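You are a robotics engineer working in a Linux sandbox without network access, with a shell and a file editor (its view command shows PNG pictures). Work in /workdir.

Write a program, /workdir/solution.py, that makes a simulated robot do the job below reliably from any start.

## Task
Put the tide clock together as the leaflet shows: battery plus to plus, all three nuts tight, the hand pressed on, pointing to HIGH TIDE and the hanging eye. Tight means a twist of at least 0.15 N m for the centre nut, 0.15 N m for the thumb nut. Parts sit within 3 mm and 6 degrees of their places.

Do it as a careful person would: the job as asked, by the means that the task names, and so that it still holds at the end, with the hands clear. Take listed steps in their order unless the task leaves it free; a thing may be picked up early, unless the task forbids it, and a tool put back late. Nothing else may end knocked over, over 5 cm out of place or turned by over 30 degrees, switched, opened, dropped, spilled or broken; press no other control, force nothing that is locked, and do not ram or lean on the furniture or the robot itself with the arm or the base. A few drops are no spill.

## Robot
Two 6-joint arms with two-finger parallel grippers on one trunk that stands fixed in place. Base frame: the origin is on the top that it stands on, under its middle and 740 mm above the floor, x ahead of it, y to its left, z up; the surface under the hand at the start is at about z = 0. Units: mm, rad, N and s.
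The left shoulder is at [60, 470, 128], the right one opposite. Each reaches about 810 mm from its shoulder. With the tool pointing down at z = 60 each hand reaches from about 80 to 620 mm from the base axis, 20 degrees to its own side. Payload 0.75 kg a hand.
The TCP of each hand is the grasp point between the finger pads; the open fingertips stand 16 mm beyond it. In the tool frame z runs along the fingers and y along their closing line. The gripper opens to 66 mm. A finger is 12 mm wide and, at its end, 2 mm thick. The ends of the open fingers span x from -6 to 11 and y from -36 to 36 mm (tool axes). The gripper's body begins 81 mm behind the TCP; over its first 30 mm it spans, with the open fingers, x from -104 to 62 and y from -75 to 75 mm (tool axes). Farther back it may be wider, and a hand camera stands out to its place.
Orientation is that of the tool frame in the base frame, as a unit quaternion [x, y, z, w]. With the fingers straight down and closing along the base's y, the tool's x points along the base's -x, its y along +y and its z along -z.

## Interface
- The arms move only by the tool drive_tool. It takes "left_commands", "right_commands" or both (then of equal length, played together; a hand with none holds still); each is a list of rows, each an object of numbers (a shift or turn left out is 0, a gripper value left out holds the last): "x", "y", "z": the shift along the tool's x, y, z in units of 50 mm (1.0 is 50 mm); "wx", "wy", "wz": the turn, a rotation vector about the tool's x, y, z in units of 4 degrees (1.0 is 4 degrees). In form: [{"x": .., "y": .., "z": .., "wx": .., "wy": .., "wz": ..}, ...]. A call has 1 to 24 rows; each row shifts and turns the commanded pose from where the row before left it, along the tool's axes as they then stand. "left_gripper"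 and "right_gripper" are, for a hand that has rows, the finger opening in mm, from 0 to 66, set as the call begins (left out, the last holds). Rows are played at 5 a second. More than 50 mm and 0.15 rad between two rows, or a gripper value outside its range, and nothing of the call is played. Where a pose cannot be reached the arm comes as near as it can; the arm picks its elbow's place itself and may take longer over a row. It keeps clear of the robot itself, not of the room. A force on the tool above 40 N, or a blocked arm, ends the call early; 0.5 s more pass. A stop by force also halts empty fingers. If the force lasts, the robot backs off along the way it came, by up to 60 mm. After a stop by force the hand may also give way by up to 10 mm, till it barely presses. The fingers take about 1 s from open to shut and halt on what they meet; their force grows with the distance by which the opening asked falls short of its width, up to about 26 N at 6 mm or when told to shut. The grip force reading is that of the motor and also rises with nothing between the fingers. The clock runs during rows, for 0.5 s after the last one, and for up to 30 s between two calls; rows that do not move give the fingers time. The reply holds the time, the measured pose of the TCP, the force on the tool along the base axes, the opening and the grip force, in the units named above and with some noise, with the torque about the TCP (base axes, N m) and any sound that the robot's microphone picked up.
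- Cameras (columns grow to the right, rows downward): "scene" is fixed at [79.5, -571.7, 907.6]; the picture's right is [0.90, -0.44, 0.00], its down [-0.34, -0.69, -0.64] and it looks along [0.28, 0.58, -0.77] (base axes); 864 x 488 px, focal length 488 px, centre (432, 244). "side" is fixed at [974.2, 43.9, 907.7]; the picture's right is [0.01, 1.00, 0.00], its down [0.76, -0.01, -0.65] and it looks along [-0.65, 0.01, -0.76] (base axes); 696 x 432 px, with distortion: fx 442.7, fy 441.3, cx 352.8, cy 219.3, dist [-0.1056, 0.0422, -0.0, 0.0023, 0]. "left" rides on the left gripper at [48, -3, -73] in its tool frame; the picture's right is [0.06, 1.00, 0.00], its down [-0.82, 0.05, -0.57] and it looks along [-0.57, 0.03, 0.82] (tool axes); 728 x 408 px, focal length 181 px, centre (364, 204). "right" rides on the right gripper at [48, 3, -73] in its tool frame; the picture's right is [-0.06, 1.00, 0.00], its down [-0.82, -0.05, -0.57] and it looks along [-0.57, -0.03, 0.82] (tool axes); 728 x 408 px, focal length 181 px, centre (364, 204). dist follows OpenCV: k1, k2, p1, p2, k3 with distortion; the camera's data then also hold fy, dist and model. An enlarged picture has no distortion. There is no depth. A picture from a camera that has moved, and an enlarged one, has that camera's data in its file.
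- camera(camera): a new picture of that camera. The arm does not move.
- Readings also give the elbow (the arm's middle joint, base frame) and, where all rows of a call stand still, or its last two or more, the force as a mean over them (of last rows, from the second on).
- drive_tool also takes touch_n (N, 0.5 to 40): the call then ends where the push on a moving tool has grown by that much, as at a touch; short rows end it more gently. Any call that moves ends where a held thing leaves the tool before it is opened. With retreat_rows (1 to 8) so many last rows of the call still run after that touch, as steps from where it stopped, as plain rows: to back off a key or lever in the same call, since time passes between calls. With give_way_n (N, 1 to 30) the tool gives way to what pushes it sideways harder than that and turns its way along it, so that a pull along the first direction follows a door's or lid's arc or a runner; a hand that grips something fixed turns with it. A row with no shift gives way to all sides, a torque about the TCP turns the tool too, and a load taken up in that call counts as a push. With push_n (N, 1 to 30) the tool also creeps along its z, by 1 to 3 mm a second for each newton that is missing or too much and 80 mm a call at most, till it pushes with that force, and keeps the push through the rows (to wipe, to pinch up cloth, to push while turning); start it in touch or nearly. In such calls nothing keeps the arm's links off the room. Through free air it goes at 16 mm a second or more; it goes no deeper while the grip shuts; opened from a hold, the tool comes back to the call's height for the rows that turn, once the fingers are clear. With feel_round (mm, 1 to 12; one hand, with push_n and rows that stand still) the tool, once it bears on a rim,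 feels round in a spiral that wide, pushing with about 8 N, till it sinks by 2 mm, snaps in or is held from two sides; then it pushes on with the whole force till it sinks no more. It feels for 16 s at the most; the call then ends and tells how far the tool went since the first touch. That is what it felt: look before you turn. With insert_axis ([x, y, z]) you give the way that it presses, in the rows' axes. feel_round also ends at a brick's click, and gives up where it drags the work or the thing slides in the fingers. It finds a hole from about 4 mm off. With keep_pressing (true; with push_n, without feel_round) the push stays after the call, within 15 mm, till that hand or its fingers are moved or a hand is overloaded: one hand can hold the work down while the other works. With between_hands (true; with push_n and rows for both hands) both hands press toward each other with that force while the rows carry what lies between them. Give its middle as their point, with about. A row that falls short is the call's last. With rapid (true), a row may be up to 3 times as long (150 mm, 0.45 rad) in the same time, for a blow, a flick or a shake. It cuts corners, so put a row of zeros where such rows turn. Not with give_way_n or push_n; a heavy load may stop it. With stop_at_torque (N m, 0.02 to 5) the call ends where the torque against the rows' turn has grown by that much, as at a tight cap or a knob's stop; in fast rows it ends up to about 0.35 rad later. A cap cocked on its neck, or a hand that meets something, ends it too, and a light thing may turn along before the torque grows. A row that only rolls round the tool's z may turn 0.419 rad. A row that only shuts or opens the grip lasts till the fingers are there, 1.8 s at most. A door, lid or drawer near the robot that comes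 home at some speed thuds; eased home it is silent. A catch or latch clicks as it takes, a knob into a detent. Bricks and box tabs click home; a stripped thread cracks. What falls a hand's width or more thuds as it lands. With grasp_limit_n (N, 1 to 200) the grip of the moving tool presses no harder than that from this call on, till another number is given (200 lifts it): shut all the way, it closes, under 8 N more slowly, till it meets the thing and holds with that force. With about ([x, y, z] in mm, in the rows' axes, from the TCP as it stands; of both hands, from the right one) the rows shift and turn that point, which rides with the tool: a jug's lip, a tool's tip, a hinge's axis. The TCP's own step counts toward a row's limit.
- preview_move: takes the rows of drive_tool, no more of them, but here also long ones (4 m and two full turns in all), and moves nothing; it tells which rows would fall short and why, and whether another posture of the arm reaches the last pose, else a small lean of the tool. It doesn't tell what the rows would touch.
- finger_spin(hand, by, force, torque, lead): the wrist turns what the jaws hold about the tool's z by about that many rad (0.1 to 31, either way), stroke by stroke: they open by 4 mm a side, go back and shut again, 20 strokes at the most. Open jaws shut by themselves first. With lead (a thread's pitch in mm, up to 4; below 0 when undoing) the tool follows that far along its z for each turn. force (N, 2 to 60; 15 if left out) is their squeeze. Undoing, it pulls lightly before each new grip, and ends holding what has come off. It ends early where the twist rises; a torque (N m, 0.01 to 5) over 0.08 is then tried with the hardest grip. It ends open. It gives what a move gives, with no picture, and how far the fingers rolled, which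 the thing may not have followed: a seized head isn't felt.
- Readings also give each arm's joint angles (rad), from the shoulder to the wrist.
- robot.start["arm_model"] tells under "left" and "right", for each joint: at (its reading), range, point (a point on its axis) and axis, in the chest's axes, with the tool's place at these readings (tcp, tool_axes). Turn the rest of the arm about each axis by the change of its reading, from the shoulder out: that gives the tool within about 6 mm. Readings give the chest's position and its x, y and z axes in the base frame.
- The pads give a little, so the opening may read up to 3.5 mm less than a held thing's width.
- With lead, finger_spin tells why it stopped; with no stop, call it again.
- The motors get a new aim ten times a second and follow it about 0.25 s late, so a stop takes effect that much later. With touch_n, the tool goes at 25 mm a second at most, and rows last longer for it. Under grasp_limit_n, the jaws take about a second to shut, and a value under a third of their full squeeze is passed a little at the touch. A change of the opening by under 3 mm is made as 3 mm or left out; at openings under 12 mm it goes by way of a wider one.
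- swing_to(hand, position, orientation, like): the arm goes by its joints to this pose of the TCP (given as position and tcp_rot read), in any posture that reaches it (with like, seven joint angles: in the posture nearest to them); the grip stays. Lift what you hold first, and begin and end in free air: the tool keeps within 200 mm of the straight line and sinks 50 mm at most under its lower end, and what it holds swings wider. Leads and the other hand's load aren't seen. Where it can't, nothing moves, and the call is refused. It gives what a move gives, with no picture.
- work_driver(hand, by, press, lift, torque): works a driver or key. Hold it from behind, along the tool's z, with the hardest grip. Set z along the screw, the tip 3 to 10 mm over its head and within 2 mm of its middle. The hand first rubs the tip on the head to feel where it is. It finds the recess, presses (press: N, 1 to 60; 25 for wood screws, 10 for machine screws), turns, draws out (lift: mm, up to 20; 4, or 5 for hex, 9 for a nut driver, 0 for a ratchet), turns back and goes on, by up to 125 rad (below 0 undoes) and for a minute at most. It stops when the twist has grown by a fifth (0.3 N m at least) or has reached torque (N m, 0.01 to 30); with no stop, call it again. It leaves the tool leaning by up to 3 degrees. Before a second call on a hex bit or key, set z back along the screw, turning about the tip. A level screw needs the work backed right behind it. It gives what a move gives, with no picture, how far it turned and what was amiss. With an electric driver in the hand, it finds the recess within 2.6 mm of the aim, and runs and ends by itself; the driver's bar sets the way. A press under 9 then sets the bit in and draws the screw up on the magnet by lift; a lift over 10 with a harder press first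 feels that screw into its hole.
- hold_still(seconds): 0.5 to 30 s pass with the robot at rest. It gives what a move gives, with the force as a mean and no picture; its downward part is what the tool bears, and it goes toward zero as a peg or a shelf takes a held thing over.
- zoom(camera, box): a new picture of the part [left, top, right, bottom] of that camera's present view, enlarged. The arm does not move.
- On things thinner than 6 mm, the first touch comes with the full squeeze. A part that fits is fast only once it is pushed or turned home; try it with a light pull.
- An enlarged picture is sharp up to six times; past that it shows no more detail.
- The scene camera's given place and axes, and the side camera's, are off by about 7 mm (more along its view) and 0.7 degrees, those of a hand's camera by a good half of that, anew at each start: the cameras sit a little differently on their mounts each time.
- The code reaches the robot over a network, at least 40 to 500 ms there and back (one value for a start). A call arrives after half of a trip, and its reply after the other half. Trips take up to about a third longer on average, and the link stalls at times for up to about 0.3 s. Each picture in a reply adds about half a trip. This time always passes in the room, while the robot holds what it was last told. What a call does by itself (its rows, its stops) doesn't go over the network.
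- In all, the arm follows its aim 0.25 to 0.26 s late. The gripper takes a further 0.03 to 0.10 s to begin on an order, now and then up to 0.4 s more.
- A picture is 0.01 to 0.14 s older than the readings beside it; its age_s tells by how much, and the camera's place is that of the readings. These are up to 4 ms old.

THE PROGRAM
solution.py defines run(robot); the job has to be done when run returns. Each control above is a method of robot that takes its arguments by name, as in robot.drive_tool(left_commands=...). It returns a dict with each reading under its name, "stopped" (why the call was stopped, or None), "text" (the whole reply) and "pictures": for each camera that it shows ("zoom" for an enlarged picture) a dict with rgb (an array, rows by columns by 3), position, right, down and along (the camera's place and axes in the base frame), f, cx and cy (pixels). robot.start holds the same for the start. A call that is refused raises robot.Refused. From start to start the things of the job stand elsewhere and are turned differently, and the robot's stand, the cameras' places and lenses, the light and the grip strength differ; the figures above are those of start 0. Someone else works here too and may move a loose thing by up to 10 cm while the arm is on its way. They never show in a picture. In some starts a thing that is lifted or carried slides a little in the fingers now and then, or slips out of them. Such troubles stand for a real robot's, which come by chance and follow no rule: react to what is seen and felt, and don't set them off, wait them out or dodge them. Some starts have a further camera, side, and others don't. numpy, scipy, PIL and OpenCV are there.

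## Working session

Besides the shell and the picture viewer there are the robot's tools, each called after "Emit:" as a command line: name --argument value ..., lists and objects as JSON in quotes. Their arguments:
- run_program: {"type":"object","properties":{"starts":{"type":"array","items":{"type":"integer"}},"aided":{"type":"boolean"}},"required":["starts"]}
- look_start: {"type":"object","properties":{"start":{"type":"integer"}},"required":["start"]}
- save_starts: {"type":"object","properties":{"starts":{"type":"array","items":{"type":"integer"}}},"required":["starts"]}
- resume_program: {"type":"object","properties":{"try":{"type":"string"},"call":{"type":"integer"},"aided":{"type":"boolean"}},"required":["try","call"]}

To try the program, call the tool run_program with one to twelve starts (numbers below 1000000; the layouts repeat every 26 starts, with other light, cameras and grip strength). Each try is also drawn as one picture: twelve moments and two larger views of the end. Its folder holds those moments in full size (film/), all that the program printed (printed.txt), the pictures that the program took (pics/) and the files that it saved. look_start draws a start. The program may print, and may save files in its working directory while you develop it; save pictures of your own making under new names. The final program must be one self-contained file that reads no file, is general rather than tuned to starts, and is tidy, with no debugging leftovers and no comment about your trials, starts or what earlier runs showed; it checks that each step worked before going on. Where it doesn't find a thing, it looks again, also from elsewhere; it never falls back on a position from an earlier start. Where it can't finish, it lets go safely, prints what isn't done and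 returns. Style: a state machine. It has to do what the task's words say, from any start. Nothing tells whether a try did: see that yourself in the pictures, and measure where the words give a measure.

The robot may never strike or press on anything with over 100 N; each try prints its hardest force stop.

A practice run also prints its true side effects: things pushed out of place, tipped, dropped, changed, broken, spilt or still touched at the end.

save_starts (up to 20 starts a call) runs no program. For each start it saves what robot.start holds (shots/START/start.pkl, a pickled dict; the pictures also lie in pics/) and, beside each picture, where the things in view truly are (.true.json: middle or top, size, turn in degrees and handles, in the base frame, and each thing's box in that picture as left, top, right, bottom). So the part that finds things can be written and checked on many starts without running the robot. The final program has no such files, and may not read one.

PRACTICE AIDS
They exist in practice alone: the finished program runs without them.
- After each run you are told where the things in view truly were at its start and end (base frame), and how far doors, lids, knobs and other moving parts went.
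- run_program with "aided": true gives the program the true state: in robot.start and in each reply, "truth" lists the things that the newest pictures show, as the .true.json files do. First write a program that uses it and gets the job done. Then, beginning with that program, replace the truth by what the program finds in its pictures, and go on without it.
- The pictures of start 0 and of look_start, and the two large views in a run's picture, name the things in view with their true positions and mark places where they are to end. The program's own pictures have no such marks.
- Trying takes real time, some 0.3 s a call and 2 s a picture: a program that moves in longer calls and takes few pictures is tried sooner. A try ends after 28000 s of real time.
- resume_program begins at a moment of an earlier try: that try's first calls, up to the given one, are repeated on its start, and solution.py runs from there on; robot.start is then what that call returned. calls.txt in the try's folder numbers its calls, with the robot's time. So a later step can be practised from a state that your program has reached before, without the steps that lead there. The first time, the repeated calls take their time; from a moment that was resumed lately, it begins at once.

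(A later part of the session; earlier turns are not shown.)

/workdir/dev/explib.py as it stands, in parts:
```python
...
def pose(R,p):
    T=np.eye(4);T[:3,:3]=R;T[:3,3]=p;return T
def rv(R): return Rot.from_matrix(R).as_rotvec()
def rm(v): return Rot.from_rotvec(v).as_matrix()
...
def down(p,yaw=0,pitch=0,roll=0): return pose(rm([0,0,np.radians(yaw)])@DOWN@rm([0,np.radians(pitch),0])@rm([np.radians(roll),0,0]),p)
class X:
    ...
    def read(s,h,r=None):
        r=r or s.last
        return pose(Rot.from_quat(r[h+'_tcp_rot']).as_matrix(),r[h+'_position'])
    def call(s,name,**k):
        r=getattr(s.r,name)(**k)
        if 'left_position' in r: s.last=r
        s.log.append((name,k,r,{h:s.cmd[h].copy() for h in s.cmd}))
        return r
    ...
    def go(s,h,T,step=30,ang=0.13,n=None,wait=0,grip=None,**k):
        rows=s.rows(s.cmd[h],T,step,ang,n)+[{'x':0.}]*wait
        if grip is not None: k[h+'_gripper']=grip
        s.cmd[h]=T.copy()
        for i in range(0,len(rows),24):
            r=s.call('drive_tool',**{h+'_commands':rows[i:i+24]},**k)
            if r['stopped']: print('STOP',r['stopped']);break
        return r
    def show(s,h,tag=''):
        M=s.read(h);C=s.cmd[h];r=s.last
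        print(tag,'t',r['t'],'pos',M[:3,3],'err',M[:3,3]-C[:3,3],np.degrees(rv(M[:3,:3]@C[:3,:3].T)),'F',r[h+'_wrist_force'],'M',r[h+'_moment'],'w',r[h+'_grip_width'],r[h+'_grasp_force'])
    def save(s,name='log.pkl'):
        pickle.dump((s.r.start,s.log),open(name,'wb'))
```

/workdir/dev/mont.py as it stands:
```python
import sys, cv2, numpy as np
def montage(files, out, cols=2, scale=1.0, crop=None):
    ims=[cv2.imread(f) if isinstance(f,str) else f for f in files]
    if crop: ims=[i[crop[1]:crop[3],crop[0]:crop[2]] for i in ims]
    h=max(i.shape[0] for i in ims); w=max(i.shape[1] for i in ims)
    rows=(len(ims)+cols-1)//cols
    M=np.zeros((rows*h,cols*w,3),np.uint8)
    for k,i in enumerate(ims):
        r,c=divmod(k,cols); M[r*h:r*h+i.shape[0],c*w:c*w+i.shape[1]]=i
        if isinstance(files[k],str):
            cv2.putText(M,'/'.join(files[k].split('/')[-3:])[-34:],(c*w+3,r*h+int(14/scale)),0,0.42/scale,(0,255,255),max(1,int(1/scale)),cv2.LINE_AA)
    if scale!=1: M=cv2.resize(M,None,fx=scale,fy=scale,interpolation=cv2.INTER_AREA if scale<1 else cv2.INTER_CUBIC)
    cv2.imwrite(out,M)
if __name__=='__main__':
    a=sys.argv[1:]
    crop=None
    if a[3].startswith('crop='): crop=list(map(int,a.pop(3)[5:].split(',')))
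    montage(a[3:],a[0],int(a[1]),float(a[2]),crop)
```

```bash
cd /workdir; cat runs/003*/printed.txt | grep -v '^      \[' | cut -c1-400 | sed 's/ w 66.*//'; ls runs/003*
```

```text
/workdir/runs/003_start0 True
zero t 0.9 pos [359.9 402.6 304.7] err [-0.1 -0.1  0. ] [-0.11  0.    0.  ] F [0.5, 0.6, -0.3] M [0.05, 0.0, 0.0]
t: 0.9
left_position: [359.9, 402.6, 304.7]
left_tcp_rot: [0.001, 1.0, 0.001, -0.004]
left_wrist_force: [0.5, 0.6, -0.3]
left_mean force: [0.03, -0.31, 0.08]
left_moment: [0.05, 0.0, 0.0]
left_grip_width: 66.0
left_grasp_force: 0.0
left_joint angles: [0.22, -0.138, 0.0, 1.47, 0.002, 1.819, 0.22]
left_elbow: [77.0, 466.0, 432.9]
right_position: [396.1, -469.6, 204.9]
right_tcp_rot: [-0.002, 1.0, 0.0, -0.004]
right_wrist_force: [0.2, -0.4, -0.6]
right_mean force: [0.85, 0.36, 0.83]
right_moment: [0.0, 0.13, -0.02]
right_grip_width: 66.0
right_grasp_force: 0.1
right_joint angles: [0.002, -0.068, 0.0, 1.728, 0.0, 1.491, -0.003]
right_elbow: [99.1, -470.1, 431.1]
left joints allow a turn about the tool's z of: [3.142, -2.793]
chest position: [-0.1, 0.0, 128.0]
chest axes: [[1.0, 0.0, 0.0], [0.0, 1.0, 0.0], [0.0, 0.0, 1.0]] ['stopped', 'text', 't', 'left_position', 'left_tcp_rot', 'left_wrist_force', 'left_mean force', 'left_moment', 'left_grip_width', 'left_grasp_force', 'left_joint angles', 'left_elbow', 'right_position', 'right_tcp_rot', 'right_wrist_force', 'right_mean force', 'right_moment', 'right_grip_width', 'right_grasp_force', 'right_joint angl
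zero t 1.9 pos [359.9 402.6 304.7] err [-0.1 -0.1  0. ] [-0.11 -0.    0.12] F [-0.2, -0.5, 0.1] M [0.02, 0.0, 0.02]
zero t 2.9 pos [359.9 402.6 304.7] err [-0.1 -0.1  0. ] [-0.11 -0.    0.12] F [0.2, -0.2, -0.1] M [0.06, -0.02, 0.02]
zero t 3.8 pos [359.9 402.7 304.7] err [-0.1  0.   0. ] [-0.11 -0.    0.12] F [-0.2, 0.1, 0.5] M [0.03, 0.0, 0.05]
big t 6.8 pos [346.5 104.5 200.1] err [2.5 2.5 0.1] [ 0.37 -0.3   0.46] F [-3.6, 3.4, -2.1] M [-0.03, -0.08, 0.05]
zero t 7.8 pos [346.9 103.4 199.8] err [ 2.9  1.4 -0.2] [ 0.37 -0.3   0.46] F [-4.1, 4.8, -2.8] M [-0.05, -0.06, 0.01]
zero t 8.8 pos [346.9 103.2 199.9] err [ 2.9  1.2 -0.1] [ 0.32 -0.4   0.46] F [-3.5, 3.7, -1.9] M [-0.05, -0.1, 0.02]
zero t 9.8 pos [346.9 103.1 200. ] err [2.9 1.1 0. ] [ 0.32 -0.4   0.46] F [-3.4, 4.1, -0.9] M [-0.07, -0.03, 0.04]
5.863778829574585
down t 11.1 pos [345.9 102.3 133.9] err [1.9 0.3 3.9] [ 0.12 -0.56  0.1 ] F [0.4, -0.3, 2.1] M [0.09, 0.08, 0.0]
hold t 13.9 pos [345.5 102.1 132.6] err [1.5 0.1 2.6] [ 0.12 -0.56  0.1 ] F [-0.1, -0.2, 1.3] M [0.12, 0.1, -0.01]
ax0 1 t 14.9 pos [345.4 102.2 131.5] err [0.4 0.2 1.5] [ 0.27 -0.51  0.1 ] F [-2.0, 2.7, 0.0] M [0.0, 0.02, 0.0]
ax0 1 t 15.8 pos [345.5 102.2 131.4] err [-0.5  0.2  1.4] [ 0.27 -0.51  0.1 ] F [-0.9, 1.9, 1.0] M [0.04, 0.0, 0.01]
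ax0 1 t 16.8 pos [346.4 102.  129.5] err [-0.6  0.  -0.5] [ 0.32 -0.4   0.2 ] F [-3.1, 4.2, -1.2] M [-0.03, -0.04, -0.01]
ax0 1 t 17.8 pos [348.6 103.4 129.5] err [ 0.6  1.4 -0.5] [ 0.32 -0.4   0.1 ] F [-3.6, 2.6, -1.3] M [-0.08, -0.05, 0.02]
ax0 1 t 18.8 pos [348.9 103.4 129.6] err [-0.1  1.4 -0.4] [ 0.32 -0.4   0.1 ] F [-3.1, 3.7, -0.2] M [-0.08, -0.06, 0.03]
ax0 1 t 19.8 pos [349.8 102.9 130.1] err [-0.2  0.9  0.1] [ 0.32 -0.4   0.1 ] F [-3.0, 4.4, -1.6] M [-0.08, -0.1, 0.0]
ax0 -1 t 20.7 pos [350.  102.9 130.2] err [1.  0.9 0.2] [ 0.32 -0.4   0.1 ] F [-3.5, 4.1, -1.1] M [-0.1, -0.08, 0.04]
ax0 -1 t 21.7 pos [350.  102.8 130.1] err [2.  0.8 0.1] [ 0.32 -0.4   0.1 ] F [-0.5, 2.1, 0.1] M [0.0, -0.01, 0.03]
ax0 -1 t 22.7 pos [349.9 102.9 129.9] err [ 2.9  0.9 -0.1] [ 0.32 -0.4   0.1 ] F [2.4, -0.2, 1.7] M [0.06, 0.06, -0.03]
ax0 -1 t 23.7 pos [348.7 103.2 128.8] err [ 2.7  1.2 -1.2] [ 0.52 -0.24 -0.05] F [1.3, -1.8, 1.4] M [0.07, 0.07, 0.01]
ax0 -1 t 24.6 pos [347.6 102.2 128.4] err [ 2.6  0.2 -1.6] [ 0.52 -0.24  0.1 ] F [1.2, -1.2, 0.9] M [0.06, 0.05, -0.02]
ax0 -1 t 25.6 pos [346.7 103.4 126.4] err [ 2.7  1.4 -3.6] [ 0.72 -0.08  0.1 ] F [2.1, -2.2, 0.9] M [0.14, 0.05, -0.02]
ax0 -1 t 26.6 pos [345.7 103.1 126.1] err [ 2.7  1.1 -3.9] [0.77 0.02 0.1 ] F [2.2, -1.8, 1.5] M [0.12, 0.09, -0.02]
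ax0 -1 t 27.6 pos [345.1 102.7 126.1] err [ 3.1  0.7 -3.9] [0.77 0.02 0.1 ] F [1.8, -3.2, 1.0] M [0.12, 0.09, -0.03]
ax0 -1 t 28.6 pos [344.2 103.6 124.3] err [ 3.2  1.6 -5.7] [0.97 0.18 0.1 ] F [2.1, -2.2, 1.2] M [0.11, 0.08, -0.03]
ax0 -1 t 29.5 pos [343.2 103.2 123.6] err [ 3.2  1.2 -6.4] [0.97 0.18 0.1 ] F [2.5, -3.7, 0.8] M [0.11, 0.05, 0.0]
ax0 -1 t 30.5 pos [342.7 103.  123.5] err [ 3.7  1.  -6.5] [0.97 0.18 0.1 ] F [2.2, -2.4, 1.2] M [0.07, 0.1, -0.04]
ax0 -1 t 31.5 pos [341.4 103.2 122.3] err [ 3.4  1.2 -7.7] [1.17 0.34 0.1 ] F [2.7, -2.8, 1.5] M [0.1, 0.06, -0.01]
ax0 1 t 32.5 pos [341.3 103.2 122.2] err [ 2.3  1.2 -7.8] [1.17 0.34 0.1 ] F [2.6, -3.1, -0.1] M [0.09, 0.08, 0.0]
ax0 1 t 33.4 pos [341.2 103.2 122.2] err [ 1.2  1.2 -7.8] [1.17 0.34 0.1 ] F [-0.6, -0.9, -0.5] M [-0.01, 0.03, -0.01]
ax0 1 t 34.4 pos [341.3 103.2 122.4] err [ 0.3  1.2 -7.6] [1.17 0.34 0.1 ] F [-1.1, 1.8, -1.4] M [-0.04, -0.03, 0.03]
ax0 1 t 35.4 pos [342.3 103.1 123.1] err [ 0.3  1.1 -6.9] [0.97 0.18 0.2 ] F [-1.1, 1.9, -0.5] M [-0.09, -0.08, 0.01]
ax0 1 t 36.4 pos [342.8 102.5 124.5] err [-0.2  0.5 -5.5] [0.82 0.12 0.2 ] F [-2.1, 2.4, -2.5] M [-0.11, -0.05, 0.0]
ax0 1 t 37.3 pos [344.1 102.5 124.9] err [ 0.1  0.5 -5.1] [0.77 0.02 0.2 ] F [-0.8, 0.6, -0.7] M [-0.04, -0.02, 0.0]
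ax1 1 t 38.3 pos [344.8 103.3 125. ] err [ 0.8  0.3 -5. ] [0.77 0.02 0.2 ] F [-0.5, -0.6, 0.5] M [-0.01, 0.02, 0.02]
ax1 1 t 39.3 pos [345.  103.5 125. ] err [ 1.  -0.5 -5. ] [0.77 0.02 0.2 ] F [2.0, -2.6, 0.1] M [-0.03, 0.01, 0.04]
ax1 1 t 40.3 pos [343.8 104.8 123.2] err [-0.2 -0.2 -6.8] [1.12 0.24 0.2 ] F [1.5, -3.6, 0.3] M [0.02, 0.01, -0.01]
ax1 1 t 41.2 pos [344.  105.1 123.1] err [ 0.  -0.9 -6.9] [1.12 0.24 0.2 ] F [2.6, -4.2, 0.6] M [0.03, 0.02, -0.01]
ax1 1 t 42.2 pos [344.4 106.6 121.9] err [ 0.4 -0.4 -8.1] [1.22 0.44 0.2 ] F [3.5, -3.8, 0.5] M [0.02, 0.05, 0.04]
ax1 1 t 43.2 pos [344.5 108.  121.1] err [ 0.5  0.  -8.9] [1.37 0.5  0.2 ] F [3.0, -4.2, 0.4] M [0.1, 0.05, 0.03]
ax1 -1 t 44.2 pos [344.5 108.2 121.1] err [ 0.5  1.2 -8.9] [1.37 0.5  0.2 ] F [2.0, -3.6, -0.8] M [0.06, 0.02, 0.02]
ax1 -1 t 45.1 pos [344.6 108.2 121.3] err [ 0.6  2.2 -8.7] [1.37 0.5  0.2 ] F [-0.2, 0.9, -0.7] M [0.04, 0.03, 0.02]
ax1 -1 t 46.1 pos [344.6 108.  121.5] err [ 0.6  3.  -8.5] [1.37 0.5  0.2 ] F [0.0, 0.6, -1.2] M [0.03, 0.03, 0.01]
ax1 -1 t 47.1 pos [344.7 107.5 121.9] err [ 0.7  3.5 -8.1] [1.37 0.5  0.1 ] F [-1.1, 0.5, -1.4] M [0.03, 0.06, -0.03]
ax1 -1 t 48.1 pos [344.9 105.2 124. ] err [ 0.9  2.2 -6. ] [0.97 0.18 0.1 ] F [-2.3, 2.0, -1.7] M [-0.01, -0.05, -0.01]
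ax1 -1 t 49.0 pos [345.6 104.5 125. ] err [ 1.6  2.5 -5. ] [0.77 0.02 0.1 ] F [-2.6, 1.7, -1.9] M [-0.05, -0.06, -0.01]
ax1 -1 t 50.0 pos [345.3 103.7 125.6] err [ 1.3  2.7 -4.4] [ 0.72 -0.08  0.1 ] F [-1.8, 4.1, -1.1] M [-0.1, -0.05, 0.01]
ax1 -1 t 51.0 pos [345.8 102.5 127.9] err [ 1.8  2.5 -2.1] [ 0.52 -0.24  0.1 ] F [-2.8, 3.7, -1.5] M [-0.13, -0.09, -0.01]
ax1 -1 t 52.0 pos [345.9 101.7 128.6] err [ 1.9  2.7 -1.4] [ 0.37 -0.3   0.1 ] F [-2.3, 4.1, -1.7] M [-0.08, -0.05, -0.04]
ax1 -1 t 53.0 pos [345.1 101.  128.9] err [ 1.1  3.  -1.1] [ 0.37 -0.3   0.1 ] F [-2.2, 3.1, -2.1] M [-0.07, -0.06, -0.01]
ax1 -1 t 53.9 pos [345.6  99.5 129.9] err [ 1.6  2.5 -0.1] [ 0.32 -0.4   0.1 ] F [-4.3, 4.7, -1.8] M [-0.07, -0.09, -0.01]
ax1 -1 t 54.9 pos [345.5  98.8 130.3] err [1.5 2.8 0.3] [ 0.32 -0.4   0.1 ] F [-2.5, 4.4, -0.6] M [-0.1, -0.09, -0.01]
ax1 1 t 55.9 pos [345.5  98.4 130.4] err [1.5 1.4 0.4] [ 0.32 -0.4   0.1 ] F [-2.7, 4.9, -1.6] M [-0.1, -0.09, 0.02]
ax1 1 t 56.9 pos [345.5  98.3 130.4] err [1.5 0.3 0.4] [ 0.32 -0.4   0.1 ] F [-0.4, 1.4, 0.3] M [-0.01, -0.04, -0.02]
ax1 1 t 57.8 pos [345.5  98.3 130.3] err [ 1.5 -0.7  0.3] [ 0.32 -0.4   0.1 ] F [-0.3, 0.1, 0.5] M [-0.01, 0.0, -0.01]
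ax1 1 t 58.8 pos [345.8  98.6 130.1] err [ 1.8 -1.4  0.1] [ 0.32 -0.4   0.1 ] F [0.0, -0.1, 1.7] M [0.02, -0.02, 0.03]
ax1 1 t 59.8 pos [345.   99.7 128.6] err [ 1.  -1.3 -1.4] [ 0.57 -0.14  0.2 ] F [0.4, -2.6, 1.9] M [0.09, 0.08, 0.0]
ax1 1 t 60.8 pos [345.  101.  127.2] err [ 1.  -1.  -2.8] [0.77 0.02 0.2 ] F [2.3, -2.3, 1.2] M [0.05, 0.07, 0.02]
ax2 1 t 61.7 pos [345.  101.2 127. ] err [ 1.  -0.8 -4. ] [0.77 0.02 0.2 ] F [1.0, -1.3, 0.1] M [0.04, 0.01, 0.0]
ax2 1 t 62.7 pos [345.1 101.5 126.9] err [ 1.1 -0.5 -5.1] [0.77 0.02 0.2 ] F [1.2, -1.6, -0.2] M [-0.03, -0.02, 0.04]
ax2 1 t 63.7 pos [345.4 101.8 126.6] err [ 1.4 -0.2 -6.4] [0.77 0.02 0.2 ] F [0.9, -1.7, -0.5] M [-0.06, -0.06, 0.02]
ax2 1 t 64.7 pos [345.2 102.2 126.6] err [ 1.2  0.2 -7.4] [0.82 0.12 0.2 ] F [0.2, 0.1, -0.3] M [-0.08, -0.09, -0.01]
ax2 1 t 65.7 pos [344.9 102.5 127. ] err [ 0.9  0.5 -8. ] [0.97 0.18 0.2 ] F [0.2, 0.6, -0.8] M [-0.12, -0.09, -0.01]
ax2 1 t 66.6 pos [344.6 103.  127.3] err [ 0.6  1.  -8.7] [1.17 0.34 0.2 ] F [-2.1, 2.5, -2.0] M [-0.12, -0.09, 0.04]
ax2 -1 t 67.6 pos [344.7 103.1 127.4] err [ 0.7  1.1 -7.6] [1.12 0.24 0.2 ] F [-1.6, 1.7, -2.3] M [-0.07, -0.08, 0.01]
ax2 -1 t 68.6 pos [344.8 102.9 127.7] err [ 0.8  0.9 -6.3] [1.12 0.24 0.2 ] F [0.2, 0.5, -0.4] M [0.04, 0.02, 0.02]
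ax2 -1 t 69.6 pos [345.  102.7 127.7] err [ 1.   0.7 -5.3] [0.97 0.18 0.2 ] F [1.6, -2.1, 1.5] M [0.12, 0.04, 0.02]
ax2 -1 t 70.5 pos [345.2 102.5 127.8] err [ 1.2  0.5 -4.2] [0.92 0.08 0.2 ] F [1.1, -0.8, 0.6] M [0.12, 0.06, 0.02]
ax2 -1 t 71.5 pos [345.2 102.6 127.7] err [ 1.2  0.6 -3.3] [0.92 0.08 0.2 ] F [1.9, -1.3, 1.3] M [0.11, 0.07, 0.01]
ax2 -1 t 72.5 pos [345.5 102.2 127.6] err [ 1.5  0.2 -2.4] [0.77 0.02 0.2 ] F [1.8, -1.4, 1.1] M [0.12, 0.1, 0.0]
ax2 -1 t 73.5 pos [345.6 101.8 126.7] err [ 1.6 -0.2 -2.3] [ 0.72 -0.08  0.2 ] F [2.4, -2.4, 0.6] M [0.1, 0.07, 0.03]
ax2 -1 t 74.4 pos [345.8 101.4 125.9] err [ 1.8 -0.6 -2.1] [ 0.57 -0.14  0.2 ] F [2.2, -2.2, 1.1] M [0.08, 0.08, -0.01]
ax2 -1 t 75.4 pos [345.7 101.7 125.1] err [ 1.7 -0.3 -1.9] [ 0.57 -0.14  0.2 ] F [2.4, -2.2, 1.2] M [0.11, 0.09, 0.05]
ax2 -1 t 76.4 pos [345.2 101.9 123. ] err [ 1.2 -0.1 -3. ] [ 0.57 -0.14  0.2 ] F [1.2, -1.7, 1.1] M [0.09, 0.06, 0.04]
ax2 -1 t 77.4 pos [345.1 102.1 122.4] err [ 1.1  0.1 -2.6] [ 0.72 -0.08  0.2 ] F [1.2, -2.1, 1.2] M [0.08, 0.07, 0.01]
ax2 -1 t 78.3 pos [344.9 102.6 121.1] err [ 0.9  0.6 -2.9] [ 0.72 -0.08  0.2 ] F [1.1, -1.4, 1.9] M [0.1, 0.05, 0.01]
ax2 1 t 79.3 pos [344.9 102.7 120.9] err [ 0.9  0.7 -4.1] [ 0.72 -0.08  0.2 ] F [1.0, -2.0, 1.4] M [0.04, 0.05, -0.01]
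ax2 1 t 80.3 pos [344.8 102.8 120.9] err [ 0.8  0.8 -5.1] [ 0.72 -0.08  0.2 ] F [-1.4, 0.9, -0.8] M [-0.03, -0.04, -0.02]
ax2 1 t 81.3 pos [344.8 102.9 121. ] err [ 0.8  0.9 -6. ] [0.77 0.02 0.2 ] F [-0.9, 1.8, -0.8] M [-0.09, -0.11, 0.0]
ax2 1 t 82.2 pos [344.6 103.1 121.1] err [ 0.6  1.1 -6.9] [0.92 0.08 0.2 ] F [-1.3, 1.7, -1.8] M [-0.11, -0.07, -0.05]
ax2 1 t 83.2 pos [344.5 103.5 121.2] err [ 0.5  1.5 -7.8] [0.92 0.08 0.2 ] F [-1.2, 2.2, -1.7] M [-0.11, -0.06, -0.01]
ax2 1 t 84.2 pos [344.9 103.  122.5] err [ 0.9  1.  -7.5] [0.82 0.12 0.2 ] F [-2.1, 2.8, -1.2] M [-0.12, -0.08, 0.03]
48.624298095703125
left hand would fall short: row 1 (row 1: the arm is stretched; short by 393.0 mm and 0.0 rad; no clear posture reaches the last pose from here)
taken ['stopped', 'text', 'taken', 'pictures']
calls.txt
film
film.png
log.pkl
pics
printed.txt
solution.py
```

```bash
cd /workdir; cat > dev/kin0.py <<'EOF'
from explib import *
from scipy.optimize import least_squares
def fk_model(m,q,chest=np.array([0,0,128.])):
    T=np.eye(4)
    for i in range(7):
        a=np.array(m['axis'][i]); 
        if not a.any(): continue
        a=a/np.linalg.norm(a);p=np.array(m['point'][i]);R=rm(a*(q[i]-m['at'][i]))
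        T=T@pose(R,p-R@p)
    T=T@pose(Rot.from_matrix(np.array(m['tool_axes']).T).as_matrix(),m['tcp']);T[:3,3]+=chest
    return T
def ik_model(m,T,q0):
    idx=[0,1,3,4,5,6]
    def f(x):
        q=np.zeros(7);q[idx]=x;A=fk_model(m,q)
        return np.r_[A[:3,3]-T[:3,3],300*rv(A[:3,:3]@T[:3,:3].T)]
    q=np.zeros(7);q[idx]=least_squares(f,np.array(q0)[idx]).x;return q
EOF
cd dev; python3 - <<'EOF'
from kin0 import *
st,log=pickle.load(open('../runs/003_start0/log.pkl','rb'))
for h in ('left','right'):
    m=st['arm_model'][h]
    print(fk_model(m,np.zeros(7)))
    T=np.eye(4)
    for i in range(7):
        a=np.array(m['axis'][i])
        if not a.any(): continue
        p=np.array(m['point'][i]); print(i,T[:3,:3]@a,T[:3,:3]@p+T[:3,3])
        R=rm(a*(0-m['at'][i]));T=T@pose(R,p-R@p)
m=st['arm_model']['left']
print(log[0][2]['pictures'].keys())
for n,k,r,c in log[4:-1]:
    q=np.array(r['left_joint angles']);qc=ik_model(m,c['left'],q)
    print((1000*qc[[0,1,3,5]]).round(),(1000*(q-qc))[[0,1,3,4,5,6]].round(1))
EOF
```

```text
[[  1.     0.    -0.   119.54]
 [ -0.     1.    -0.   469.96]
 [  0.     0.     1.   927.83]
 [  0.     0.     0.     1.  ]]
0 [ 0.  0. -1.] [ 60. 470. -48.]
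1 [0. 1. 0.] [ 60. 470.   0.]
3 [ 0.  1. -0.] [119.54 469.99 300.06]
4 [ 0.  0. -1.] [119.61 469.99 500.09]
5 [-0.  1.  0.] [119.59 469.94 600.12]
6 [-0.  0. -1.] [119.63 469.98 704.82]
[[   1.     -0.     -0.    119.56]
 [   0.      1.      0.   -470.03]
 [   0.     -0.      1.    927.73]
 [   0.      0.      0.      1.  ]]
0 [0. 0. 1.] [  60. -470.  -48.]
1 [-0.  1.  0.] [  60. -470.    0.]
3 [-0.  1. -0.] [ 119.6  -469.95  300.03]
4 [0. 0. 1.] [ 119.62 -470.05  500.03]
5 [-0.  1.  0.] [ 119.63 -470.    600.03]
6 [ 0. -0.  1.] [ 119.65 -469.96  704.73]
dict_keys([])
[ 913.  375. 1148. 1619.] [-4.5  0.3 -1.4 -9.   3.7  4.9]
[ 913.  375. 1148. 1619.] [-2.5  4.3 -7.4 -9.   3.7  4.9]
[ 913.  375. 1148. 1619.] [-2.5  4.3 -7.4 -9.   3.7  4.9]
[ 913.  375. 1148. 1619.] [-2.5  4.3 -7.4 -9.   3.7  3.9]
[ 913.  392. 1356. 1395.] [ 1.5 -2.7 -9.1 -9.   6.4  3.9]
[ 913.  392. 1356. 1395.] [ 1.5 -2.7 -5.1 -9.   3.4  3.9]
[ 912.  394. 1353. 1396.] [ 3.2 -0.8 -1.7 -9.   2.2  5.6]
[ 910.  396. 1349. 1397.] [ 4.9 -3.  -0.3 -9.   0.9  7.3]
[ 908.  398. 1346. 1398.] [ 4.6 -0.2  1.1 -9.  -0.3  9. ]
[ 907.  400. 1342. 1400.] [ 1.3 -2.3  3.5 -9.  -1.6  4.7]
[ 905.  403. 1339. 1401.] [ 3.  -2.5  7.  -9.  -2.8  6.4]
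[ 903.  405. 1336. 1402.] [ 2.7 -3.7  4.4 -9.  -2.1  7. ]
[ 905.  403. 1339. 1401.] [ 1.  -1.5 -0.  -9.   0.2  5.4]
[ 907.  400. 1342. 1400.] [-0.7  2.7 -3.5 -9.   1.4  3.7]
[ 908.  398. 1346. 1398.] [-2.4  4.8 -6.9 -9.   2.7  2. ]
[ 910.  396. 1349. 1397.] [-2.1  7.  -5.3 -9.   2.9  0.3]
[ 912.  394. 1353. 1396.] [-0.8  9.2 -8.7 -9.   4.2  1.6]
[ 913.  392. 1356. 1395.] [-2.5 11.3 -5.1 -9.   3.4 -0.1]
[ 915.  390. 1359. 1393.] [-2.2 13.4 -6.5 -9.   4.7  0.2]
[ 917.  387. 1363. 1392.] [-1.9 15.6 -9.8 -9.   5.9  0.5]
[ 919.  385. 1366. 1391.] [-3.6 17.7 -8.2 -9.   5.1 -1.2]
[ 920.  383. 1369. 1390.] [-4.3 19.8 -8.5 -9.   5.3  0.1]
[ 922.  381. 1373. 1389.] [ -4.   19.9 -11.8  -9.    6.5   0.3]
[ 924.  379. 1376. 1387.] [-3.7 22.  -9.1 -9.   5.7  0.6]
[ 922.  381. 1373. 1389.] [-2.  19.9 -5.8 -9.   4.5  2.3]
[ 920.  383. 1369. 1390.] [-0.3 17.8 -2.5 -9.   3.3  4.1]
[ 919.  385. 1366. 1391.] [ 1.4 15.7  0.8 -9.   2.1  5.8]
[ 917.  387. 1363. 1392.] [ 1.1 13.6  2.2 -9.   0.9  7.5]
[ 915.  390. 1359. 1393.] [ 2.8 11.4  0.5 -9.   1.7  9.2]
[ 913.  392. 1356. 1395.] [ 2.5  9.3  1.9 -9.   0.4  6.9]
[ 912.  389. 1360. 1393.] [ 2.9 12.1 -2.5 -9.   2.   6.2]
[ 911.  386. 1365. 1391.] [ 4.2 14.8 -6.8 -9.   3.6  7.5]
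[ 909.  383. 1369. 1390.] [ 3.5 17.6 -4.1 -9.   5.2  8.9]
[ 908.  381. 1373. 1388.] [ 4.8 20.3 -6.4 -9.   6.7  9.2]
[ 907.  378. 1378. 1387.] [ 4.2 22.1 -9.7 -9.   8.3  8.5]
[ 905.  375. 1382. 1385.] [ 2.5 24.8 -8.  -9.   7.8  5.9]
[ 907.  378. 1378. 1387.] [ 1.2 22.1 -3.7 -9.   6.3  4.5]
[ 908.  381. 1373. 1388.] [-0.2 19.3  0.6 -9.   4.7  3.2]
[ 909.  383. 1369. 1390.] [-1.5 16.6  4.9 -9.   3.2  1.9]
[ 911.  386. 1365. 1391.] [-1.8 13.8  9.2 -9.   1.6  0.5]
[ 912.  389. 1360. 1393.] [-1.1 11.1  4.5 -9.   0.   1.2]
[ 913.  392. 1356. 1395.] [-2.5  8.3  4.9 -9.  -1.6 -0.1]
[ 915.  394. 1352. 1396.] [-1.8  5.5  8.3 -9.  -3.2  0.6]
[ 916.  397. 1347. 1398.] [-3.1  2.7  5.7 -9.  -2.8 -0.7]
[ 917.  400. 1343. 1399.] [-2.4 -0.1  6.1 -9.  -3.4 -0. ]
[ 919.  403. 1338. 1401.] [-2.7 -2.9  8.5 -9.  -5.   1.7]
[ 920.  406. 1334. 1403.] [-2.  -4.7  6.  -9.  -2.7  0.4]
[ 921.  409. 1330. 1404.] [-3.3 -5.5  7.5 -9.  -1.3  1.1]
[ 920.  406. 1334. 1403.] [ 0.  -0.7 -1.  -9.   0.3  2.4]
[ 919.  403. 1338. 1401.] [ 1.3  2.1 -5.5 -9.   2.   3.7]
[ 917.  400. 1343. 1399.] [ 2.6  4.9 -9.9 -9.   3.6  5. ]
[ 916.  397. 1347. 1398.] [  1.9   7.7 -14.3  -9.    5.2   6.3]
[ 915.  394. 1352. 1396.] [  3.2  10.5 -12.7  -9.    6.8   7.6]
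[ 913.  392. 1356. 1395.] [  2.5  15.3 -12.1  -9.    8.4   8.9]
[ 913.  391. 1354. 1398.] [ 2.5 13.9 -9.7 -9.   5.4  8.9]
[ 913.  390. 1351. 1401.] [ 2.5 14.5 -5.3 -9.   2.4  6.9]
[ 913.  390. 1349. 1404.] [ 1.5 15.1 -2.9 -9.  -0.7  4.9]
[ 913.  389. 1346. 1407.] [ 1.5 15.7 -0.4 -9.  -1.7  4.9]
[ 913.  389. 1344. 1410.] [ 1.5 16.3  2.  -9.  -1.8  4.9]
[ 913.  388. 1341. 1413.] [ 1.5 16.9  2.5 -9.  -0.8  4.9]
[ 913.  389. 1344. 1410.] [ 1.5 16.3  0.  -9.   2.2  4.9]
[ 913.  389. 1346. 1407.] [ 1.5 15.7 -4.4 -9.   5.3  4.9]
[ 913.  390. 1349. 1404.] [ 1.5 15.1 -6.9 -9.   6.3  4.9]
[ 913.  390. 1351. 1401.] [ 1.5 14.5 -7.3 -9.   7.4  4.9]
[ 913.  391. 1354. 1398.] [ 1.5 13.9 -9.7 -9.  10.4  4.9]
[ 913.  392. 1356. 1395.] [  1.5  13.3 -12.1  -9.   10.4   4.9]
[ 913.  392. 1359. 1392.] [  1.5  12.7 -12.5  -9.    9.4   4.9]
[ 913.  393. 1361. 1389.] [  1.5  12.  -11.9  -9.    7.5   4.9]
[ 913.  394. 1363. 1386.] [  1.5  11.4 -10.2  -9.    7.5   4.9]
[ 913.  394. 1366. 1383.] [ 1.5 10.7 -5.6 -9.   3.5  4.9]
[ 913.  395. 1368. 1380.] [ 1.5 10.  -6.9 -9.   6.5  4.9]
[ 913.  396. 1370. 1377.] [ 1.5  9.4 -5.2 -9.   4.5  4.9]
[ 913.  395. 1368. 1380.] [ 1.5 10.  -0.9 -9.   1.5  4.9]
[ 913.  394. 1366. 1383.] [ 1.5 10.7  1.4 -9.  -1.5  4.9]
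[ 913.  394. 1363. 1386.] [ 1.5 11.4  3.8 -9.  -3.5  4.9]
[ 913.  393. 1361. 1389.] [ 1.5 12.   4.1 -9.  -4.5  4.9]
[ 913.  392. 1359. 1392.] [ 1.5 12.7  6.5 -9.  -3.6  4.9]
[ 913.  392. 1356. 1395.] [ 1.5 13.3  4.9 -9.  -5.6  4.9]
```

```bash
cd /workdir; cat >> dev/explib.py <<'EOF'
CAM={'left':pose(np.array([[0.06,1,0],[-0.82,0.05,-0.57],[-0.57,0.03,0.82]]).T,[48,-3,-73]),'right':pose(np.array([[-0.06,1,0],[-0.82,-0.05,-0.57],[-0.57,-0.03,0.82]]).T,[48,3,-73])}
def zoomat(x,h,p,rad):
    C=x.read(h)@CAM[h];v=C[:3,:3].T@(np.array(p)-C[:3,3])
    u=364+180.8*v[0]/v[2];w=204+180.8*v[1]/v[2];r=max(34,180.8*rad/v[2])
    box=[max(0,u-r),max(0,w-r),min(728,u+r),min(408,w+r)]
    return x.call('zoom',camera=h,box=[int(b) for b in box])
EOF
cat > dev/e2.py <<'EOF'
def run(robot):
    x=X(robot);h='left'
    t0=time.time()
    x.go(h,down([170,200,200],-68));x.go(h,down([170,200,70],-68))
    for g in (66,44,24,12,0):
        x.go(h,x.cmd[h],grip=g,wait=6);x.show(h,'grip')
        x.call('camera',camera=h)
        x.call('zoom',camera=h,box=[274,140,454,240])
    x.go(h,down([170,200,200],-68),grip=66)
    B=[344,102,30]
    for p,yaw in (([330,102,130],0),([344,102,130],-50),([344,110,130],-100),([344,102,130],-180),([344,102,130],-90),([344,102,130],0),([344,95,130],90),([320,102,75],0)):
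        x.go(h,down(p,yaw),wait=3);x.show(h,'back')
        zoomat(x,h,B,100)
    x.call('camera',camera=h)
    zoomat(x,h,[310,102,25],25)
    x.go(h,down([320,102,150],0))
    for p,rad in (([348,264,15],35),([385,340,26],60),([254,509,30],45),([527,487,6],45)):
        for yaw in (-60,30):
            x.go(h,down(np.array(p)+[0,0,65],yaw),wait=3);x.show(h,'part')
            zoomat(x,h,p,rad)
    x.go(h,down([380,450,250],0))
    h='right'
    for p,rad in (([360,-149,40],90),([357,-56,14],22),([182,-159,7],22),([198,-306,15],22)):
        for yaw in (90,0):
            x.go(h,down(np.array(p)+[0,0,70],yaw),wait=3);x.show(h,'part')
            zoomat(x,h,p,rad)
    print(time.time()-t0)
    x.save()
EOF
cat dev/explib.py dev/e2.py > solution.py
```

```text
(no output)
```

Emit:
run_program --starts '[0]' --aided true

```text
start 0: the program ran to its end; ended at 128 s after 70 calls; force stops 0; side effects: none; picture: runs/004_start0/film.png
truly, at the start (base frame, mm): tide clock back middle [344.0, 102.0, 35.0], turned -88.0 degrees; clock movement middle [254.0, 509.0, 30.0], turned -166.0 degrees; tide dial middle [385.0, 340.0, 26.0], turned -90.0 degrees; porthole rim middle [360.0, -149.0, 27.0], turned -180.0 degrees; battery middle [348.0, 264.0, 15.0], turned 18.0 degrees; centre nut middle [357.0, -56.0, 14.0], turned 81.0 degrees; clock hand middle [527.0, 487.0, 6.0], turned -89.0 degrees; thumb nut middle [182.0, -159.0, 7.0], turned -150.0 degrees; thumb nut middle [198.0, -306.0, 15.0], turned 95.0 degrees; movement board middle [335.0, 360.0, 10.0], turned -90.0 degrees; porthole board middle [323.0, -188.0, 4.0], turned -93.0 degrees; tide clock leaflet middle [593.0, 115.0, 133.0], turned -86.0 degrees; toy piano key C5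 middle [832.0, -399.0, 119.0], slid to -0.0 (shut 0.0, open 8.0)
truly, at the end (base frame, mm): tide clock back middle [344.0, 102.0, 35.0], turned -88.0 degrees; clock movement middle [254.0, 509.0, 30.0], turned -166.0 degrees; tide dial middle [385.0, 340.0, 26.0], turned -90.0 degrees; porthole rim middle [360.0, -149.0, 27.0], turned -180.0 degrees; battery middle [348.0, 264.0, 15.0], turned 18.0 degrees; centre nut middle [357.0, -56.0, 14.0], turned 81.0 degrees; clock hand middle [527.0, 487.0, 6.0], turned -89.0 degrees; thumb nut middle [182.0, -159.0, 7.0], turned -150.0 degrees; thumb nut middle [198.0, -306.0, 15.0], turned 95.0 degrees; porthole board middle [323.0, -188.0, 4.0], turned -93.0 degrees; movement board middle [335.0, 360.0, 10.0], turned -90.0 degrees; tide clock leaflet middle [593.0, 115.0, 133.0], turned -86.0 degrees
truly, parts that move: toy piano key C5 slides from 0 (shut) to 8 (open) mm: -0 at the start, -0 to -0 on the way, -0 at the end
ack t 44.9 pos [344.8 102.5 127.8] err [ 0.8  0.5 -2.2] [ 0.57 -0.34 -0.34] F [-1.3, -0.6, -0.3] M [0.0, 0.03, 0.0] w 66.0 0.1
back t 49.3 pos [345.3  97.3 128.7] err [ 1.3  2.3 -1.3] [ 0.24 -0.41 -0.16] F [-2.5, 3.2, 0.2] M [-0.03, 0.03, 0.0] w 66.0 0.0
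back t 53.7 pos [321.8 103.7  69.3] err [ 1.8  1.7 -5.7] [1.03 0.   0.23] F [2.1, -1.8, -0.7] M [0.04, 0.05, 0.01] w 66.0 0.1
part t 59.4 pos [347.9 263.4  72.5] err [-0.1 -0.6 -7.5] [1.07 0.71 0.1 ] F [3.3, -1.5, -1.6] M [0.04, 0.08, 0.01] w 66.0 0.0
part t 63.8 pos [348.3 264.5  72.7] err [ 0.3  0.5 -7.3] [ 0.99  0.74 -0.45] F [2.2, -2.7, -1.1] M [0.06, 0.02, -0.05] w 66.0 0.1
part t 68.2 pos [383.2 341.1  81.5] err [-1.8  1.1 -9.5] [ 0.8   1.39 -0.16] F [1.0, -1.0, -2.9] M [0.05, 0.02, 0.01] w 66.0 0.0
part t 72.6 pos [384.  340.7  83.7] err [-1.   0.7 -7.3] [0.65 1.12 0.02] F [0.7, 0.4, -2.3] M [-0.06, -0.09, 0.01] w 66.0 0.1
part t 77.0 pos [255.6 508.8  94.3] err [ 1.6 -0.2 -0.7] [-0.33 -0.34  0.1 ] F [3.6, 0.9, -0.5] M [0.06, -0.15, -0.02] w 66.0 0.0
part t 81.3 pos [254.8 507.5  93.8] err [ 0.8 -1.5 -1.2] [-0.22 -0.06 -0.57] F [2.3, 0.0, 0.1] M [0.01, 0.11, -0.02] w 66.0 0.1
part t 85.7 pos [527.6 484.2  72. ] err [ 0.6 -2.8  1. ] [-0.17 -0.3   0.25] F [-6.2, -0.1, 0.1] M [-0.02, -0.15, 0.03] w 66.0 0.1
part t 90.1 pos [527.8 486.2  72.1] err [ 0.8 -0.8  1.1] [-0.22 -0.06 -0.34] F [-6.0, -1.0, -0.6] M [-0.04, -0.15, -0.02] w 66.0 0.0
part t 96.9 pos [ 361.8 -153.3  110.1] err [ 1.8 -4.3  0.1] [-0.73 -0.24 -0.16] F [-3.1, -3.3, -0.1] M [-0.08, 0.08, -0.05] w 66.0 0.1
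part t 101.3 pos [ 360.9 -151.   109.8] err [ 0.9 -2.  -0.2] [-0.8  -0.34  0.23] F [-0.1, -1.0, 1.4] M [-0.09, 0.1, 0.01] w 66.0 0.0
part t 105.7 pos [360.7 -59.2  81.6] err [ 3.7 -3.2 -2.4] [-0.57 -0.57 -0.16] F [-3.9, -5.2, -0.6] M [0.05, -0.12, 0.01] w 66.0 0.0
part t 110.0 pos [358.9 -57.5  81.8] err [ 1.9 -1.5 -2.2] [-0.69 -0.34  0.34] F [0.3, -0.1, 0.8] M [-0.01, -0.01, 0.0] w 66.0 0.0
part t 114.4 pos [ 182.3 -160.8   66. ] err [  0.3  -1.8 -11. ] [-1.94 -0.16 -0.32] F [2.4, 4.0, -0.4] M [-0.07, 0.03, -0.02] w 66.0 0.1
part t 118.8 pos [ 182.9 -161.6   67.3] err [ 0.9 -2.6 -9.7] [-1.95 -0.23  0.34] F [-0.1, 1.2, -2.1] M [0.09, -0.06, -0.03] w 66.0 0.1
part t 123.2 pos [ 200.4 -306.6   81.8] err [ 2.4 -0.6 -3.2] [-0.81 -0.32 -0.16] F [2.3, 2.7, -0.6] M [0.02, 0.03, -0.01] w 66.0 0.0
part t 127.6 pos [ 199.4 -307.9   82.1] err [ 1.4 -1.9 -2.9] [-1.03 -0.34  0.  ] F [0.8, 0.1, -1.5] M [0.13, -0.09, 0.0] w 66.0 0.0
92.22161412239075
```

```bash
cd /workdir; P=runs/004_start0/pics; ls $P | grep png | tr '\n' ' '; grep grip runs/004_start0/printed.txt; F=($(ls $P/*_zoom.png)); python3 dev/mont.py tmp/a.png 2 1 $P/001_left.png ${F[@]:0:1} $P/005_left.png ${F[@]:2:1} $P/009_left.png ${F[@]:4:1};  python3 dev/mont.py tmp/b.png 3 0.8 ${F[@]:5:9}; python3 dev/mont.py tmp/c.png 4 0.66 ${F[@]:14:16}
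```

```text
000_left.png 000_right.png 000_scene.png 000_side.png 005_left.png 006_zoom.png 008_left.png 009_zoom.png 012_left.png 013_zoom.png 015_left.png 016_zoom.png 019_left.png 020_zoom.png 024_zoom.png 026_zoom.png 029_zoom.png 031_zoom.png 034_zoom.png 036_zoom.png 039_zoom.png 041_zoom.png 042_left.png 044_zoom.png 048_zoom.png 050_zoom.png 053_zoom.png 055_zoom.png 058_zoom.png 060_zoom.png 063_zoom.png 065_zoom.png 069_zoom.png 072_zoom.png 074_zoom.png 077_zoom.png 079_zoom.png 082_zoom.png 084_zoom.png 087_zoom.png grip t 6.7 pos [172.  199.2  73.5] err [ 2.  -0.8  3.5] [-0.16 -0.44  0.17] F [-0.4, 0.2, 1.9] M [0.11, 0.08, 0.01] w 66.0 0.1
grip t 10.0 pos [172.4 199.6  72.7] err [ 2.4 -0.4  2.7] [-0.04 -0.67  0.02] F [0.2, -0.4, 1.5] M [0.08, 0.11, 0.01] w 44.0 0.0
grip t 13.4 pos [172.3 200.   72.3] err [2.3 0.  2.3] [ 0.06 -0.73  0.02] F [-1.1, 0.9, 0.6] M [-0.12, -0.03, 0.01] w 24.0 0.1
grip t 16.6 pos [172.1 200.2  71.9] err [2.1 0.2 1.9] [ 0.25 -0.86  0.11] F [0.0, -0.1, 1.7] M [0.0, 0.07, 0.04] w 12.0 0.1
grip t 19.8 pos [171.6 200.3  71.7] err [1.6 0.3 1.7] [ 0.12 -0.64  0.11] F [-0.4, -0.1, 0.5] M [-0.06, -0.04, -0.02] w 0.0 20.2[ WARN:0@0.007] global loadsave.cpp:275 findDecoder imread_('runs/004_start0/pics/001_left.png'): can't open/read file: check file path/integrity
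[ WARN:0@0.033] global loadsave.cpp:275 findDecoder imread_('runs/004_start0/pics/009_left.png'): can't open/read file: check file path/integrity
Traceback (most recent call last):
  File "/workdir/dev/mont.py", line 18, in <module>
    montage(a[3:],a[0],int(a[1]),float(a[2]),crop)
    ~~~~~~~^^^^^^^^^^^^^^^^^^^^^^^^^^^^^^^^^^^^^^^
  File "/workdir/dev/mont.py", line 5, in montage
    h=max(i.shape[0] for i in ims); w=max(i.shape[1] for i in ims)
  File "/workdir/dev/mont.py", line 5, in <genexpr>
    h=max(i.shape[0] for i in ims); w=max(i.shape[1] for i in ims)
          ^^^^^^^
AttributeError: 'NoneType' object has no attribute 'shape'
```

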